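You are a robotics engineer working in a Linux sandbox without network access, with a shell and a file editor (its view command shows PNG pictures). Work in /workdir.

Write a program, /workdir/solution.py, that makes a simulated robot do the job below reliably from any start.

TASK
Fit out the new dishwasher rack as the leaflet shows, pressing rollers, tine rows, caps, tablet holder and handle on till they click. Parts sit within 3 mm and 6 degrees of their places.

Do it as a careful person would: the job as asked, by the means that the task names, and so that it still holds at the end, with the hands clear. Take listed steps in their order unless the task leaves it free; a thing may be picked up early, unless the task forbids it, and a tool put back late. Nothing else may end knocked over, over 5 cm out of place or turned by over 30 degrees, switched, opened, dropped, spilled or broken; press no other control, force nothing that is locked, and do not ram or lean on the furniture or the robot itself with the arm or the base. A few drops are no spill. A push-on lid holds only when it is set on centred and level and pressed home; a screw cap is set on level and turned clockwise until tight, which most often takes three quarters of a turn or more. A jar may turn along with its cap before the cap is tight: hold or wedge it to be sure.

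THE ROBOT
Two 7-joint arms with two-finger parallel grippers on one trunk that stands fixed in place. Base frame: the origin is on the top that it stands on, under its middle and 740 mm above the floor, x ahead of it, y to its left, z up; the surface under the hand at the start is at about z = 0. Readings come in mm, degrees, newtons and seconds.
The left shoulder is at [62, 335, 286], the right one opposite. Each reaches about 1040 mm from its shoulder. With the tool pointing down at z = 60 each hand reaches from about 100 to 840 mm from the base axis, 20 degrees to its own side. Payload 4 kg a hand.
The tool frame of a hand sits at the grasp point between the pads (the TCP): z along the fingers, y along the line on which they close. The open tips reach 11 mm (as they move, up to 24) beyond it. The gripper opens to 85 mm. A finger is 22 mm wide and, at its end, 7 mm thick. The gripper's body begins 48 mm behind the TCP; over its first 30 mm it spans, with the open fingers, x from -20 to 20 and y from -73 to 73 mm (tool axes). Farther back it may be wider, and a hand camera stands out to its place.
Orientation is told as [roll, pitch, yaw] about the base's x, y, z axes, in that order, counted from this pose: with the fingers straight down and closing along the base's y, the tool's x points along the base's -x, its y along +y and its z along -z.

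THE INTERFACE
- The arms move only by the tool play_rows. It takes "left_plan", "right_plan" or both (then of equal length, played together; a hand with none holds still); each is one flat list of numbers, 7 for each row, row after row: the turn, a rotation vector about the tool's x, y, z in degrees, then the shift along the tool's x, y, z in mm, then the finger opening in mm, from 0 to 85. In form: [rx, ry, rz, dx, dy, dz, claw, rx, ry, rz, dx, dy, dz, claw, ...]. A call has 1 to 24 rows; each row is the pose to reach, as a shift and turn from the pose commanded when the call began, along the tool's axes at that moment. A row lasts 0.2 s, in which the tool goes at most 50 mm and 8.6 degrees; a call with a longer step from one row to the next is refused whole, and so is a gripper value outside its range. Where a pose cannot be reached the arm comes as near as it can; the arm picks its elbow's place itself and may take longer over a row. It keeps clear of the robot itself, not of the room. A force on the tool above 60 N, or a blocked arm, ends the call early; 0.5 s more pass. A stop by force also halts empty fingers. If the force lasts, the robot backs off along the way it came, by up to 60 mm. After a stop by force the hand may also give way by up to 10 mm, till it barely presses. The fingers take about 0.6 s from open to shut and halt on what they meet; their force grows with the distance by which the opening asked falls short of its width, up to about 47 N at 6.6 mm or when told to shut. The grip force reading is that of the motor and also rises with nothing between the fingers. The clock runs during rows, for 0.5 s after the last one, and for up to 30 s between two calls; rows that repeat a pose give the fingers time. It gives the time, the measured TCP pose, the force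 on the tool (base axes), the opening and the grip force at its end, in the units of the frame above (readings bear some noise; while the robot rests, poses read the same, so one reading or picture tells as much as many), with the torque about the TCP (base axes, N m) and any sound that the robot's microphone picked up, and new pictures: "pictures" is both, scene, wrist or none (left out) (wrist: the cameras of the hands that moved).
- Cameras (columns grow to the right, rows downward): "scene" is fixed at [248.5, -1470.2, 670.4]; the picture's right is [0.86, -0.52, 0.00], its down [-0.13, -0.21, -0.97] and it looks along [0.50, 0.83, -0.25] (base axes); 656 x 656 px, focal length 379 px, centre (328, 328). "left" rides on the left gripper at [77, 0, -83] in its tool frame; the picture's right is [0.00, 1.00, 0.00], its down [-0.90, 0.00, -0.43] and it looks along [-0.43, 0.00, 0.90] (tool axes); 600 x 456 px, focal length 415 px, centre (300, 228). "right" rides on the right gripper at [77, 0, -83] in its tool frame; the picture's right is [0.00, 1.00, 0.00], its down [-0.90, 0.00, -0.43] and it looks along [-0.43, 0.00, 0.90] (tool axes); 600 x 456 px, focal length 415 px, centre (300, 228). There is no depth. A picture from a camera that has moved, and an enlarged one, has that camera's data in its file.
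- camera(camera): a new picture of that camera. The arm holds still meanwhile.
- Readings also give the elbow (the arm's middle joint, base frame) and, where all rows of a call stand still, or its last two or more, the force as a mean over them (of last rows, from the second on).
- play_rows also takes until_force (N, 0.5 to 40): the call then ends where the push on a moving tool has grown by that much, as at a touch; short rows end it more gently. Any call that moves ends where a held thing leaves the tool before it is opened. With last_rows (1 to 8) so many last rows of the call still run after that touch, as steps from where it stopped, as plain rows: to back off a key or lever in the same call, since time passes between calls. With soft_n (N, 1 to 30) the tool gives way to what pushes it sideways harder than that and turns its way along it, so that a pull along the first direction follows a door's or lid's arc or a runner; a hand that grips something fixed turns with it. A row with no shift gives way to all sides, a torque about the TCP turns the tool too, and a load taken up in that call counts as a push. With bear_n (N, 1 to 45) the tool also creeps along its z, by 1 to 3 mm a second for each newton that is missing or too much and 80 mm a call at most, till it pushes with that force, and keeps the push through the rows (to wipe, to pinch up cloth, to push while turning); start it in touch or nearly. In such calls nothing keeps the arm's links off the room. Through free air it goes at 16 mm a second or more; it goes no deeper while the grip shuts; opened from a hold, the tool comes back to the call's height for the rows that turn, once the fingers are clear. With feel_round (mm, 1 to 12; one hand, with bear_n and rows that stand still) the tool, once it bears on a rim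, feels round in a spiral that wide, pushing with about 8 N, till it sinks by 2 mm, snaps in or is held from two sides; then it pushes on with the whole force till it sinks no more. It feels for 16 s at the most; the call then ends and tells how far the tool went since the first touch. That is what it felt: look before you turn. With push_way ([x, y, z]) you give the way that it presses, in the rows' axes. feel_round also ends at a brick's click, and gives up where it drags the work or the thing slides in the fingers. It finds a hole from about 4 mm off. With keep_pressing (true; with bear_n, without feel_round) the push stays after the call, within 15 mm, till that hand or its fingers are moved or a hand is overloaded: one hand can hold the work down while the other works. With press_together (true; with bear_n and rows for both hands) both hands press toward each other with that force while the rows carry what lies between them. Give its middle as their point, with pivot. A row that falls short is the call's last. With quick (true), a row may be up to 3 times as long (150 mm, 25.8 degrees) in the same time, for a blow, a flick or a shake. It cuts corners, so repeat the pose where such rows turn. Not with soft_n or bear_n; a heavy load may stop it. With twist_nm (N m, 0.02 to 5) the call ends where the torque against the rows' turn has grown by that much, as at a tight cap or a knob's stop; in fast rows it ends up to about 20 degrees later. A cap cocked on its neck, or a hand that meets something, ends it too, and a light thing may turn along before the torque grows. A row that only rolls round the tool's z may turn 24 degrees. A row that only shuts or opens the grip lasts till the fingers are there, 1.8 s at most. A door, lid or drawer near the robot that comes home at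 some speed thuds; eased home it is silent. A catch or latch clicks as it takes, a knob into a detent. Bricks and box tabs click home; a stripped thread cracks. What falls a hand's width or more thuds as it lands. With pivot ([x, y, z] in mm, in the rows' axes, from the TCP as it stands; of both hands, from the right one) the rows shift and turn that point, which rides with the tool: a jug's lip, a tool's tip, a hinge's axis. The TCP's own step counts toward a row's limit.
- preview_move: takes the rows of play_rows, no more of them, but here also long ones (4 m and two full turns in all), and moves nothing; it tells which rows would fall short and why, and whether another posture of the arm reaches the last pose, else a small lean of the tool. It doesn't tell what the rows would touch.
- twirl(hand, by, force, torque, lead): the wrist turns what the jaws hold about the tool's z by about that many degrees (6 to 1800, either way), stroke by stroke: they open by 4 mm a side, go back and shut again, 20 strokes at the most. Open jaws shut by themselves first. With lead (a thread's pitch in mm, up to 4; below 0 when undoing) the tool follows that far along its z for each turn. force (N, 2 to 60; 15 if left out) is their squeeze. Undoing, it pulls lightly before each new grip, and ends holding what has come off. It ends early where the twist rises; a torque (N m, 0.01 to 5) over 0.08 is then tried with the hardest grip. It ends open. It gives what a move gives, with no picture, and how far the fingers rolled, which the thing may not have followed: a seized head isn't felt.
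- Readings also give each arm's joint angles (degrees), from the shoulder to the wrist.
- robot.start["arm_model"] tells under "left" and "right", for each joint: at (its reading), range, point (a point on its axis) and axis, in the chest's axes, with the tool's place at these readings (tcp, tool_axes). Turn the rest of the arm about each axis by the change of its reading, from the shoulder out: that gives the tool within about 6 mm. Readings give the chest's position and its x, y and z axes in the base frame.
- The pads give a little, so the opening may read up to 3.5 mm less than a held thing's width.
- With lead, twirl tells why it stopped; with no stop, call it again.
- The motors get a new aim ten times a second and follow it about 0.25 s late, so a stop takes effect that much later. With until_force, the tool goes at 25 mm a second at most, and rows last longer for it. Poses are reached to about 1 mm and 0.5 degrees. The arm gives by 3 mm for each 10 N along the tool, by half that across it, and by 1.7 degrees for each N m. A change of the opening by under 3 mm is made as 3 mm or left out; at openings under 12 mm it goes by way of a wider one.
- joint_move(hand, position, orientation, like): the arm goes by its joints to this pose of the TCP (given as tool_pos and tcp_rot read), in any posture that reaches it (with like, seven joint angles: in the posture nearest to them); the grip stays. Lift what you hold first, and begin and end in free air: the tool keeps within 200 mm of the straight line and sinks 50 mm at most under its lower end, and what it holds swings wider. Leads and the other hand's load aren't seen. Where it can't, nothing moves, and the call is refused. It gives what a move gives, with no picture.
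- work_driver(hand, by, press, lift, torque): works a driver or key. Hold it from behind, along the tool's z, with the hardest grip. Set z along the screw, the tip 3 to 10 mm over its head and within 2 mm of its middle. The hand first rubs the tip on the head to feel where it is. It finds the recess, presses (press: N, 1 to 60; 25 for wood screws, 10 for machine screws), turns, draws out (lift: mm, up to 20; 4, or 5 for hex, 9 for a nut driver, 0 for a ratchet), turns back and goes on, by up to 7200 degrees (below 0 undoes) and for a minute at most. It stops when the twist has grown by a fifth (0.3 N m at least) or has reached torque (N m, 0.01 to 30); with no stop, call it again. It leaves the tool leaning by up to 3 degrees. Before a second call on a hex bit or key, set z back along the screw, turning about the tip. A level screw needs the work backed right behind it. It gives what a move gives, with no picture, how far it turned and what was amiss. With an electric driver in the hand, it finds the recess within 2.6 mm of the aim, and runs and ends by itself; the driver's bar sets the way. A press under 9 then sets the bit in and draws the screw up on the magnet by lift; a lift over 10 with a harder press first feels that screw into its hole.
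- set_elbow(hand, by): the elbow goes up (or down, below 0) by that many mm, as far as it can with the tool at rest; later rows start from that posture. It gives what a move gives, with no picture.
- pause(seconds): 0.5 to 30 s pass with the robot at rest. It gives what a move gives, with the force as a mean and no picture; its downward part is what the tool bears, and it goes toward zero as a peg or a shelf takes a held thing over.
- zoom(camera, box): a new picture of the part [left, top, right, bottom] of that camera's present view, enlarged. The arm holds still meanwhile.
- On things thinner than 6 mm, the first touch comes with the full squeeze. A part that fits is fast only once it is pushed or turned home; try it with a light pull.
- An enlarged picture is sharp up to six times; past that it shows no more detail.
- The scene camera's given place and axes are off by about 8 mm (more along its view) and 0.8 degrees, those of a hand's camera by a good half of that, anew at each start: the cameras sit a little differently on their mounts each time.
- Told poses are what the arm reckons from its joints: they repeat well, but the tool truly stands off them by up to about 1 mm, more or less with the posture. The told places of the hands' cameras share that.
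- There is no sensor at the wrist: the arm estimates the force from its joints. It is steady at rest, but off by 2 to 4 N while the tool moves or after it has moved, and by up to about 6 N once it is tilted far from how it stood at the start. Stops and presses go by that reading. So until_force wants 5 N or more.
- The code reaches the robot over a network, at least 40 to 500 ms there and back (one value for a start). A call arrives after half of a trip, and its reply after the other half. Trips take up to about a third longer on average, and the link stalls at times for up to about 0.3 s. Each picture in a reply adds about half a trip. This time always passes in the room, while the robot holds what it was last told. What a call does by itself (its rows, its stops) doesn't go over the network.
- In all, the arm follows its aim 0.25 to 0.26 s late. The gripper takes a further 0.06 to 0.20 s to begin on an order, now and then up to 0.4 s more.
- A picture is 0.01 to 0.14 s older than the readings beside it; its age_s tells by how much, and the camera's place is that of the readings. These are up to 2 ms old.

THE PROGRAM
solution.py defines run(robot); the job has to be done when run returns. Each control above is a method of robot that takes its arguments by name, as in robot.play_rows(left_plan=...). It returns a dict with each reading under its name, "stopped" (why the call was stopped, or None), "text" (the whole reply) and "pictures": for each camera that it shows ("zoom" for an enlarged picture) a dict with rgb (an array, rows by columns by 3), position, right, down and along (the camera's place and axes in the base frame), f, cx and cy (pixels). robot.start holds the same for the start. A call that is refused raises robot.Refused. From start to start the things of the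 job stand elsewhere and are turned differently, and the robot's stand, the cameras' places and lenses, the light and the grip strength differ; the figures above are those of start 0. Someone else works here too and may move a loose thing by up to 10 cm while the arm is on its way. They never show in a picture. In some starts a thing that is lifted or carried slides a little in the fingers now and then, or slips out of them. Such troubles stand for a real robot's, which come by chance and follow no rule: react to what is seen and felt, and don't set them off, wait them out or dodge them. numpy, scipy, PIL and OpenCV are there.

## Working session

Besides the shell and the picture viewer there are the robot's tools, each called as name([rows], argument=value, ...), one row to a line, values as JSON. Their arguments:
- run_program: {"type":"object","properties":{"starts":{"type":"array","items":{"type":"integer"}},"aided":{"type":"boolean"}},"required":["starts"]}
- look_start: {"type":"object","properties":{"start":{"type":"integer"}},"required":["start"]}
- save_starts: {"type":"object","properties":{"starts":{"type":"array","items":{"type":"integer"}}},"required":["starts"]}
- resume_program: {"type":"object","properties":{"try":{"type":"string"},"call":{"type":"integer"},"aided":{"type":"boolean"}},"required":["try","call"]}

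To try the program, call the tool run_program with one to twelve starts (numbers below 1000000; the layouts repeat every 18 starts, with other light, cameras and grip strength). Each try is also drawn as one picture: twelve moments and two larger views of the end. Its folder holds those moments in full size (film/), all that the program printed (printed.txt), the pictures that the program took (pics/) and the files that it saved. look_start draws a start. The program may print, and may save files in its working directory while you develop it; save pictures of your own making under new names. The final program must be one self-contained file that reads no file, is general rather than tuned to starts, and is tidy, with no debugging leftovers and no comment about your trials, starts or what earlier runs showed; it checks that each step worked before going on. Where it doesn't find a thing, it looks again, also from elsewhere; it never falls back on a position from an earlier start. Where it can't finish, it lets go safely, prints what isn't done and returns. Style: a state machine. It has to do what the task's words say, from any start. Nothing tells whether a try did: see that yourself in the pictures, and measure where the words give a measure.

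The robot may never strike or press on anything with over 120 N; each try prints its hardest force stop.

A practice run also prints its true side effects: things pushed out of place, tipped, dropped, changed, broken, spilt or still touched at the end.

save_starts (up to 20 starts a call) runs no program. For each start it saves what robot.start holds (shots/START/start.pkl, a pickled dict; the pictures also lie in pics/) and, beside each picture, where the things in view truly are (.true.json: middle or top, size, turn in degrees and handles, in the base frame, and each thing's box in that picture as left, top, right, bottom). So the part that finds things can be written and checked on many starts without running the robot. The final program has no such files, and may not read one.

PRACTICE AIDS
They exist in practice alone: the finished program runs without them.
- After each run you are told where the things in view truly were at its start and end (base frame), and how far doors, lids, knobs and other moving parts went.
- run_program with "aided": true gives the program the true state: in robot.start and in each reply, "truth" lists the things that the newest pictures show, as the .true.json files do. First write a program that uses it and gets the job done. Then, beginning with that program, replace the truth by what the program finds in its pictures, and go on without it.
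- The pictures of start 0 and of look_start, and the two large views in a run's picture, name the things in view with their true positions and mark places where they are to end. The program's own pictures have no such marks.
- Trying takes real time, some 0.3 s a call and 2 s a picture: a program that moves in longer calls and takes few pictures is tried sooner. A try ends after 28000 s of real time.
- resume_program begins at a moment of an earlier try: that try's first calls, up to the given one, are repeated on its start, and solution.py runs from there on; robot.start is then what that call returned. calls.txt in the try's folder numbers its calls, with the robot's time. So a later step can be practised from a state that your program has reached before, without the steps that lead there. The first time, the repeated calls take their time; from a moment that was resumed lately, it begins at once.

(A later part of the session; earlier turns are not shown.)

View /tmp/s.png

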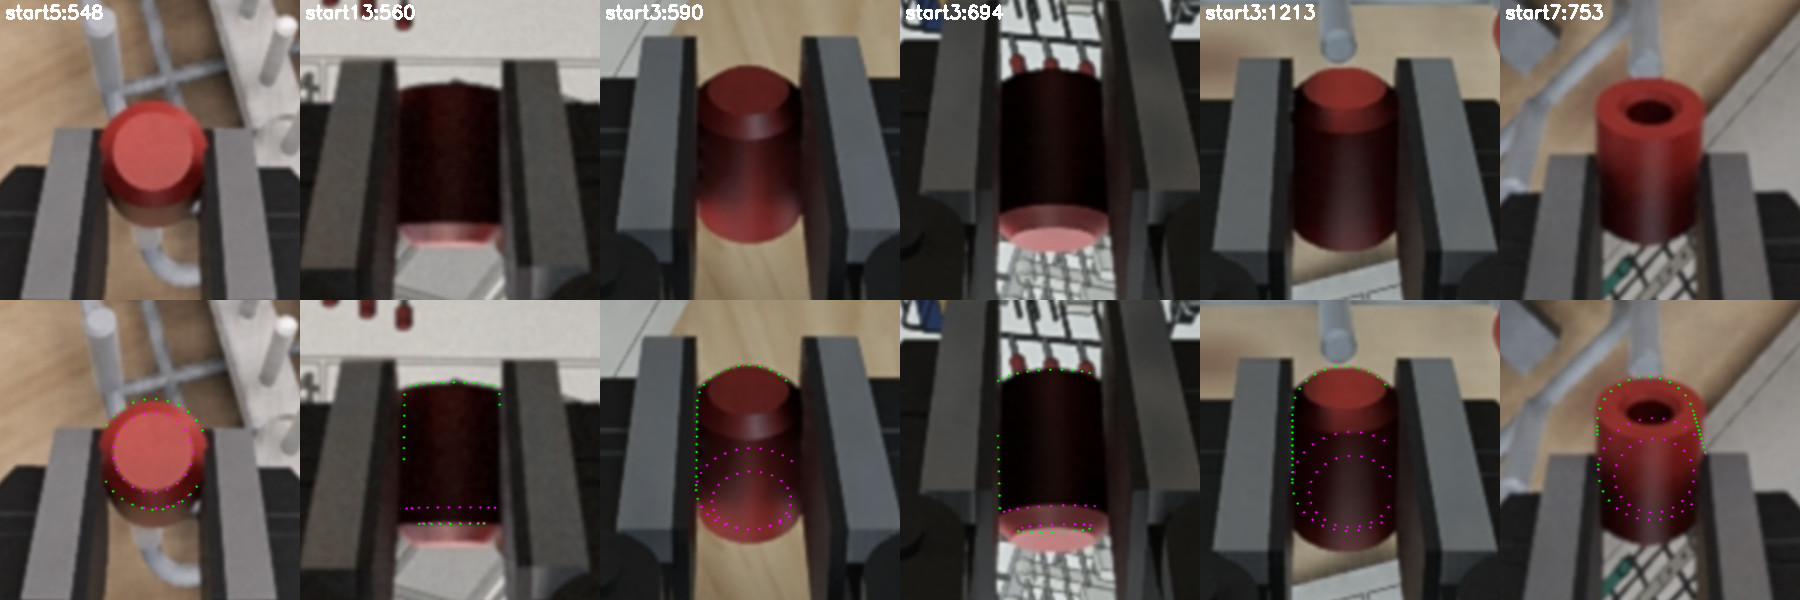

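```bash
cd /workdir; ls; wc -l src/*; cat src/10_geometry.py src/20_models.py
```

```text
__pycache__
build.sh
data
dev
pics
runs
shots
solution.py
src
start0
   266 src/10_geometry.py
   205 src/20_models.py
   315 src/30_vision.py
    72 src/35_finding.py
   142 src/38_kinds.py
   198 src/40_scene.py
   140 src/50_arm.py
   248 src/60_planning.py
   109 src/70_hand.py
   420 src/80_job.py
  2115 total
"""Fits out a dishwasher rack with the left arm, as a state machine.

The hand camera finds the rack and the parts by matching their outlines to models of them. A grasp
planner turns each part upright, sets it on its pegs and presses it home, in the leaflet's order.
Lengths are in mm, angles in degrees, forces in N; a pose is a 4 x 4 matrix.
"""
import copy
import functools
import itertools
import math

import cv2
import numpy as np
from scipy.ndimage import maximum_filter1d
from scipy.spatial.transform import Rotation

X, Y, Z = np.eye(3)


# ---------------------------------------------------------------- geometry

def unit(v):
    v = np.asarray(v, float)
    return v / np.maximum(np.linalg.norm(v, axis=-1, keepdims=True), 1e-9)


def norm(v):
    return float(np.linalg.norm(v))


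def turn(axis, degrees=None):
    """The rotation about an axis; without an angle, the axis is a rotation vector in radians."""
    v = np.asarray(axis, float) if degrees is None else unit(axis) * math.radians(degrees)
    return cv2.Rodrigues(v)[0]


def turn_vector(rotation):
    return Rotation.from_matrix(rotation).as_rotvec()


def angle_between(a, b):
    return math.degrees(math.acos(np.clip(unit(a) @ unit(b), -1, 1)))


def turn_onto(a, b):
    """The shortest rotation that takes direction a to direction b."""
    axis = np.cross(a, b)
    if norm(axis) < 1e-6:
        axis = frame_along(a)[:, 0]
    return turn(axis, angle_between(a, b))


def frame_along(axis):
    z = unit(axis)
    x = unit(np.cross(Y if abs(z[1]) < 0.9 else Z, z))
    return np.column_stack([x, np.cross(z, x), z])


def pose(position=(0, 0, 0), rotation=None):
    m = np.eye(4)
    m[:3, 3] = position
    if rotation is not None:
        m[:3, :3] = rotation
    return m


def inverse(m):
    return pose(-m[:3, :3].T @ m[:3, 3], m[:3, :3].T)


def apply(m, points):
    return np.asarray(points, float) @ m[:3, :3].T + m[:3, 3]


def placed(poses, points):
    """The points as each of many poses puts them."""
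    return points @ poses[:, :3, :3].transpose(0, 2, 1).astype(np.float32) + poses[:, None, :3, 3].astype(np.float32)


def shifted(m, by):
    return pose(by) @ m


def nudged(m, step):
    """A pose after a shift and a turn about its own origin, both along the outer frame's axes."""
    return pose(m[:3, 3] + step[:3], turn(step[3:]) @ m[:3, :3])


def difference(a, b):
    """The step that takes pose b to pose a."""
    return np.r_[a[:3, 3] - b[:3, 3], turn_vector(a[:3, :3] @ b[:3, :3].T)]


def apart(a, b):
    """The distance and the angle between two poses."""
    step = difference(a, b)
    return norm(step[:3]), math.degrees(norm(step[3:]))


def heading(v):
    return math.degrees(math.atan2(v[1], v[0]))


def spaced(low, high, spacing, least=1):
    n = max(least, round((high - low) / spacing))
    return low + (np.arange(n) + 0.5) * (high - low) / n


class Shape:
    """A rigid thing made of boxes and turned pieces, with points along each edge that a camera may see."""

    def __init__(self, colour, spacing=2.0):
        self.colour, self.spacing = colour, spacing
        self.solids, self.steps, self.edges, self.marks, self.dots = [], [], [], [], []

    def add_solid(self, is_round, centre, axes, half):
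        self.solids.append((is_round, centre, axes, half))
        self.steps.append(1.5 * self.spacing)

    def add_edge(self, points, tangent, face_a, face_b, radius=0.0, side=0.0):
        rows = np.zeros((len(points), 15))
        rows[:, 0:3], rows[:, 3:6], rows[:, 6:9], rows[:, 9:12] = points, tangent, face_a, face_b
        rows[:, 12:] = radius, side, len(self.solids) - 1
        self.edges.append(rows)

    def box(self, centre, size, bevel=0.0, axes=np.eye(3), corner=None):
        """A box; its edges are rounded by bevel, those along its z by corner."""
        centre, half = np.asarray(centre, float), np.asarray(size, float) / 2
        corner = bevel if corner is None else corner
        self.add_solid(False, centre, axes, half)
        for k in range(3):
            i, j = (k + 1) % 3, (k + 2) % 3
            radius, inset = (corner, bevel) if k == 2 else (bevel, corner)
            along = spaced(inset - half[k], half[k] - inset, self.spacing)
            for si, sj in itertools.product((-1, 1), repeat=2):
                a, b = si * axes[:, i], sj * axes[:, j]
                middle = centre + a * (half[i] - radius) + b * (half[j] - radius)
                self.add_edge(middle + along[:, None] * axes[:, k], axes[:, k], a, b, radius)

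    def circle(self, centre, axis, radius, face_a=(0, 1), face_b=(0, 1)):
        """A round edge; its faces' normals are given by their radial and axial parts."""
        axes = frame_along(axis)
        a = spaced(0, 2 * math.pi, self.spacing / radius, 12)
        out = np.outer(np.cos(a), axes[:, 0]) + np.outer(np.sin(a), axes[:, 1])
        faces = [f[0] * out + f[1] * axes[:, 2] for f in (face_a, face_b)]
        self.add_edge(np.asarray(centre) + radius * out, np.cross(axes[:, 2], out), *faces)

    def rod(self, start, end, radius):
        start, end = np.asarray(start, float), np.asarray(end, float)
        length, axis = norm(end - start), unit(end - start)
        self.add_solid(True, (start + end) / 2, frame_along(axis), np.array([radius, radius, length / 2]))
        self.flanks(start, axis, 0, length, radius)

    def flanks(self, start, axis, low, high, radius):
        points = start + spaced(low, high, self.spacing, 3)[:, None] * axis
        for side in (-1, 1):
            self.add_edge(points, axis, 0, 0, radius, side)

    def post(self, foot, radius, height, chamfer=0.0, axis=Z, foot_chamfer=0.0):
        """A cylinder, with a chamfer at its head and at its foot."""
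        foot = np.asarray(foot, float)
        self.add_solid(True, foot + axis * height / 2, frame_along(axis), np.array([radius, radius, height / 2]))
        self.flanks(foot, axis, foot_chamfer, height - chamfer, radius)
        for end, way, cut in ((foot, -axis, foot_chamfer), (foot + axis * height, axis, chamfer)):
            if cut:
                self.circle(end - way * cut, way, radius, (1, 0), (0.7071, 0.7071))
                self.circle(end, way, radius - cut, (0.7071, 0.7071), (0, 1))
            else:
                self.circle(end, way, radius, (1, 0), (0, 1))

    def mark(self, centre, normal, radius, is_hole):
        """A patch that tells one end of the thing from the other: a hole looks uneven, a closed face does not."""
        self.marks.append((np.asarray(centre, float), np.asarray(normal, float), radius, is_hole))

    def dot(self, centre, normal, radius):
        """A bright disc on a dark face."""
        self.dots.append(len(self.solids))
        self.add_solid(True, np.asarray(centre, float), frame_along(normal), np.array([radius, radius, 0.2]))
        self.circle(centre, normal, radius, (0.01, 1), (0.01, -1))

    def finish(self, blocks=None):
        """Ends the building; blocks is a shape that stands for this one as an obstacle."""
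        table = np.vstack(self.edges)
        self.point, self.tangent, self.face_a, self.face_b = (table[:, k:k + 3] for k in (0, 3, 6, 9))
        self.radius, self.side, self.piece = table[:, 12], table[:, 13], table[:, 14].astype(int)
        self.round, self.centre, self.axes, self.half = (np.array(v) for v in zip(*self.solids))
        self.skin = np.vstack([self.surface(k) for k in range(len(self.solids))])
        self.corners = np.array([self.hull(k) for k in range(len(self.solids))])
        self.blocks = self.corners if blocks is None else blocks.finish().corners
        self.middle, self.size = (self.skin.min(0) + self.skin.max(0)) / 2, np.ptp(self.skin, axis=0)
        self.reach = np.linalg.norm(self.skin - self.middle, axis=1).max()
        return self

    def hull(self, k):
        """Thirty-two points that span one piece."""
        a = spaced(0, 2 * math.pi, math.pi / 8)
        ring = np.column_stack([np.cos(a), np.sin(a)])
        ring = ring if self.round[k] else np.sign(ring)
        points = np.vstack([np.column_stack([ring, np.full(16, z)]) for z in (-1, 1)])
        return (points * self.half[k]) @ self.axes[k].T + self.centre[k]

    def surface(self, k):
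        """Points all over one piece."""
        half, step = self.half[k], self.steps[k]
        ticks = [np.linspace(-h, h, max(2, round(2 * h / step) + 1)) for h in half]
        if self.round[k]:
            a = spaced(0, 2 * math.pi, step / half[0], 6)
            ring = np.column_stack([np.cos(a), np.sin(a), 0 * a]) * half[0]
            points = [ring + z * Z for z in ticks[2]]
            points += [ring * r / half[0] + z * Z for r in np.arange(half[0] - step, 0, -step) for z in ticks[2][[0, -1]]]
            points = np.vstack(points)
        else:
            points = np.stack(np.meshgrid(*ticks), -1).reshape(-1, 3)
            points = points[(np.abs(points) > half - 1e-6).any(1)]
        return points @ self.axes[k].T + self.centre[k]

    def distance(self, points):
        """How far points lie outside the shape; below zero inside."""
        local = np.abs((points[None] - self.centre[:, None]) @ self.axes)
        local[self.round, :, 0] = np.hypot(local[self.round, :, 0], local[self.round, :, 1])
        local[self.round, :, 1] = -1e3
        over = local - self.half[:, None]
        return (np.linalg.norm(np.maximum(over, 0), axis=2) + np.minimum(over.max(2), 0)).min(0)

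    def room(self, points, most):
        """The distances of an array of points, as far as they are less than most."""
        near = (np.abs(points - self.middle) < self.size / 2 + most).all(-1)
        room = np.full(near.shape, float(most))
        room[near] = np.minimum(self.distance(points[near]), most)
        return room

    def entries(self, eye, points, shrink=0.0):
        """Where the rays from the eye enter each piece, with 1 at the points and infinity for a miss."""
        o = ((eye - self.centre)[:, None] @ self.axes).astype(np.float32)
        d = (points - eye).astype(np.float32)[None] @ self.axes.astype(np.float32)
        d[np.abs(d) < 1e-6] = 1e-6
        half = (self.half[:, None] - shrink).astype(np.float32)
        middle, wide = -o / d, np.abs(half / d)
        near, far = middle - wide, middle + wide
        if self.round.any():
            ro, rd = o[self.round], d[self.round]
            a = rd[..., 0] ** 2 + rd[..., 1] ** 2
            middle = -(ro[..., 0] * rd[..., 0] + ro[..., 1] * rd[..., 1]) / a
            miss = (ro[..., 0] + middle * rd[..., 0]) ** 2 + (ro[..., 1] + middle * rd[..., 1]) ** 2
            wide = (half[self.round][..., 0] ** 2 - miss) / a
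            wide = np.sign(wide) * np.sqrt(np.abs(wide))
            near[self.round, :, 0], far[self.round, :, 0] = middle - wide, middle + wide
        near = np.maximum(np.maximum(near[..., 0], near[..., 1]), near[..., 2])
        far = np.minimum(np.minimum(far[..., 0], far[..., 1]), far[..., 2])
        return np.where((near < far) & (far > 0), near, np.inf)

    def edge_points(self, eye, which=slice(None)):
        """The edge points as seen from the eye: places, outward directions, on a silhouette, on a crease."""
        point, tangent, radius = self.point[which], self.tangent[which], self.radius[which]
        face_a, face_b, side = self.face_a[which], self.face_b[which], self.side[which]
        ray = eye - point
        across = ray - (ray * tangent).sum(1)[:, None] * tangent
        sine = np.minimum(radius / np.maximum(np.linalg.norm(across, axis=1), 1e-6), 1)[:, None]
        across = unit(across)
        out, between = np.cross(tangent, across), unit(face_a + face_b)
        out *= np.where(side != 0, side, np.where((out * between).sum(1) < 0, -1, 1))[:, None]
        sees_a, sees_b = (ray * face_a).sum(1) > radius, (ray * face_b).sum(1) > radius
        silhouette = (sees_a != sees_b) | (side != 0)
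        crease = sees_a & sees_b & (radius < 1.3)
        offset = np.where(silhouette[:, None], np.sqrt(1 - sine ** 2) * out + sine * across, between)
        return point + radius[:, None] * offset, out, silhouette, crease


# ---------------------------------------------------------------- what the things look like

ROLLER_PEGS = [(x, y, 10) for x in (-152, 152) for y in (-66, 66)]
ROW_PLACES = [(-45, y, 10) for y in (-66, -22, 22, 66)]
PRONG_TOPS = [(-122 + 34 * k, 104, 88) for k in range(6)]
CUP_PEG, POCKET, HANDLE_PLACE = (92, -62, 10), (92, 36, 10), (0, -105, 52)
TRAY_SIZE, TRAY_FLOOR, TRAY_RIM, TRAY_WALL = np.array([248.0, 308.0]), 4.0, 10.0, 4.0
LEAFLET_SIZE, LEAFLET_LEAN = (410.0, 294.0), 26.0
BENCH_AXES = turn(Z, 45)
BENCH_LOW, BENCH_HIGH = np.array([0.0, -350.0]), np.array([1300.0, 330.0])


def rack_shape():
    s = Shape("grey", 4.0)
    for x in (-107, 17):
        s.box((x, 0, 4.9), (13.7, 208, 9.8))
        for _, y, z in ROW_PLACES:
            s.post((x, y, z), 4, 9, 1)
    for x, y, z in ROLLER_PEGS:
        inner, outer = (126, 160) if x > 0 else (-113.8, -160)
        s.box(((inner + outer) / 2, y, 5), (abs(outer - inner), 14, 10))
        s.post((x, y, z), 4, 10, 1)
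    s.box((93, 0, 5), (66, 208, 10))
    s.post(CUP_PEG, 5, 8, 1)
    s.box((0, -105, 48), (90, 14, 8))
    for side in (-1, 1):
        s.box((POCKET[0] + side * 30.85, POCKET[1], 14), (3.2, 108.4, 8))
        s.box((POCKET[0], POCKET[1] + side * 52.6, 14), (58.5, 3.2, 8))
        s.post(np.add(HANDLE_PLACE, side * 34 * X), 4, 9, 1)
        s.rod((-126, side * 104, 48), (126, side * 104, 48), 2.1)
        s.rod((side * 132, -98, 48), (side * 132, 98, 48), 2.1)
    for x, y, z in PRONG_TOPS:
        s.post((x, y, 48), 3, z - 48, 0.8)
    for y in (-88, -44, 0, 44, 88):
        s.rod((-122, y, 5.6), (60, y, 5.6), 1.7)
    for x in (-77.6, -44.6, -11.6, 45.2):
        s.rod((x, -96, 5.6), (x, 96, 5.6), 1.7)
    blocks = copy.deepcopy(s)
    for side in (-1, 1):
        blocks.box((0, side * 101, 25), (266, 10, 50))
        blocks.box((side * 128.5, 0, 25), (11, 210, 50))
    return s.finish(blocks)


def tray_shape():
    s = Shape("green", 8.0)
    s.box((0, 0, TRAY_RIM / 2), (*TRAY_SIZE, TRAY_RIM), 2.5, corner=11)
    blocks = Shape("green", 40.0)
    blocks.box((0, 0, TRAY_FLOOR / 2), (*TRAY_SIZE, TRAY_FLOOR))
    for side in (-1, 1):
        x, y = side * (TRAY_SIZE - TRAY_WALL) / 2
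        blocks.box((x, 0, TRAY_RIM / 2), (TRAY_WALL, TRAY_SIZE[1], TRAY_RIM))
        blocks.box((0, y, TRAY_RIM / 2), (TRAY_SIZE[0], TRAY_WALL, TRAY_RIM))
    return s.finish(blocks)


def leaflet_shape():
    """The board, which leans back from its foot along the x axis, toward y."""
    s = Shape("white", 12.0)
    axes = turn(X, -LEAFLET_LEAN)
    s.box(axes @ (0, 1.5, LEAFLET_SIZE[1] / 2), (LEAFLET_SIZE[0], 3, LEAFLET_SIZE[1]), axes=axes)
    blocks = Shape("white", 60.0)
    for _, y, z in spaced(0, LEAFLET_SIZE[1] + 10, 15)[:, None] * axes[:, 2]:
        blocks.box((0, y + 52, z / 2), (LEAFLET_SIZE[0] + 10, 120, z))
    return s.finish(blocks)


def robot_feet_shape():
    s = Shape("white", 12.0)
    s.post((60, 330, 0), 50, 340)
    s.post((60, -330, 0), 50, 340)
    s.post((0, 0, 0), 70, 170)
    return s.finish()


def roller_shape():
    s = Shape("black", 1.5)
    s.post((0, 0, 7), 8.5, 26, 2)
    for side in (-1, 1):
        s.post((-7, side * 22, 12), 12, 14, 0.8, X, 0.8)
        s.box((0, side * 10, 13.5), (7, 6, 9))
        for face in (-X, X):
            s.dot(7.4 * face + (0, side * 22, 12), face, 4.3)
    return s.finish()


def row_shape():
    s = Shape("white", 2.0)
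    s.box((0, 0, 6.5), (112, 14, 13), 0.8)
    s.box((0, 0, 23.25), (26, 12, 24.5), 1.2)
    for side in (-1, 1):
        s.post((side * 62, 0, 0), 8.5, 15, 2)
        for x, z in ((26, 13), (44, 13), (62, 14.9)):
            s.post((side * x, 0, z), 2.25, 52 - z, 0.7)
    return s.finish()


def cap_shape():
    s = Shape("red", 1.5)
    s.post((0, 0, 0), 7, 19, 2)
    s.mark((0, 0, 0), -Z, 3.9, True)
    s.mark((0, 0, 19), Z, 3.9, False)
    return s.finish()


def cup_shape():
    s = Shape("orange", 2.0)
    s.post((0, 0, 0), 19, 27.7)
    s.circle((0, 0, 27.7), Z, 15.6)
    for out in (X, Y, -X, -Y):
        s.mark(14.5 * out + 27.7 * Z, Z, 3.2, True)
        s.mark(14.5 * out, -Z, 3.2, False)
    return s.finish()


def basket_shape():
    s = Shape("blue", 3.0)
    s.box((0, 0, 31), (56, 100, 62), 0.8, corner=4)
    s.mark((0, 0, 62), Z, 26.5, True)
    s.mark((0, 0, 0), -Z, 26.5, False)
    return s.finish()


def divider_shape():
    s = Shape("yellow", 3.0)
    s.box((0, 0, 27.5), (3, 91, 55), 0.5)
    s.box((0, 0, 27.5), (47, 3, 55), 0.5)
    s.post((0, 0, 53), 8, 29, 2)
    return s.finish()


def handle_shape():
    s = Shape("teal", 2.0)
    s.box((0, 0, 10), (56, 12, 20), 1.2)
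    for side in (-1, 1):
        s.post((side * 34, 0, 0), 8.5, 22, 2)
        s.mark((side * 34, 0, 0), -Z, 5.0, True)
        s.mark((side * 34, 0, 22), Z, 5.0, False)
    return s.finish()


OPEN, PAD_WIDTH, PAD_LENGTH, PAD_THICKNESS = 85.0, 22.0, 37.5, 7.3


def finger_tip(gap):
    """How far the fingers reach beyond the TCP: they swing forward as they close."""
    return math.sqrt(57.5 ** 2 - (gap / 2 - 5.6) ** 2) - 34.0


@functools.cache
def finger_shape(gap):
    """The fingers in the tool frame: the pads first, then what backs them, then their links."""
    s = Shape("black", 2.0)
    tip, inside = finger_tip(gap), gap / 2

    def link(side, start, end, width, thickness):
        start, end = np.array([0, side * start[0], start[1]]), np.array([0, side * end[0], end[1]])
        along = unit(end - start)
        s.box((start + end) / 2, (width, thickness, norm(end - start)), axes=np.column_stack([X, np.cross(along, X), along]))

    for side in (-1, 1):
        s.box((0, side * (inside + PAD_THICKNESS / 2), tip - PAD_LENGTH / 2), (PAD_WIDTH, PAD_THICKNESS, PAD_LENGTH))
    for side in (-1, 1):
        link(side, (inside + 5.5, tip - 7.5), (inside + 11, tip - 13.5), 14, 5)
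        link(side, (inside + 9.5, tip - 12), (inside + 9.5, tip - 40), 15, 7)
    s.spacing = 7.0
    for side in (-1, 1):
        link(side, (inside + 3, tip - 46), (inside + 31, tip - 47), 28, 15)
        link(side, (inside + 24, tip - 45), (59, -78 - 0.15 * gap), 28, 14)
        link(side, (inside + 8, tip - 41), (13, -82), 38, 12)
    return s.finish()


@functools.cache
def finger_points(gap):
    """Points on the fingers that stand for them in a test for room, the tips first, and the slack round each."""
    shape = finger_shape(gap)
    slack = np.where(np.arange(len(shape.skin)) < sum(len(shape.surface(k)) for k in range(6)), 0.0, 1.5)
    order = [k for k in np.argsort(-shape.skin[:, 2]) if shape.skin[k, 2] > -85]
    return shape.skin[order].astype(np.float32), slack[order].astype(np.float32)


def finger_corners(gap, pieces=None):
    return finger_shape(gap).corners[:pieces, ::4].reshape(-1, 3).astype(np.float32)


def palm_shape():
    """The rest of the hand: the gripper's body, the camera on its stalk, the block opposite, and the wrist."""
    s = Shape("black", 9.0)
    s.box((0, 0, -76), (42, 56, 56))
    s.box((0, 0, -87), (42, 130, 36))
    s.box((82.5, 0, -94.5), (26, 26, 26), axes=turn(Y, -25.5))
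    s.rod((75, 0, -102), (36, 0, -120), 6)
    s.box((-41, 0, -100), (26, 34, 36))
    s.spacing = 13.0
    s.box((55, 0, -148), (46, 60, 24))
    s.rod((0, 0, -98), (0, 0, -150), 39)
    s.rod((0, 0, -150), (0, 0, -330), 47)
    return s.finish()


RACK, TRAY, LEAFLET, ROBOT_FEET = rack_shape(), tray_shape(), leaflet_shape(), robot_feet_shape()
PALM_POINTS = palm_shape().skin.astype(np.float32)
```

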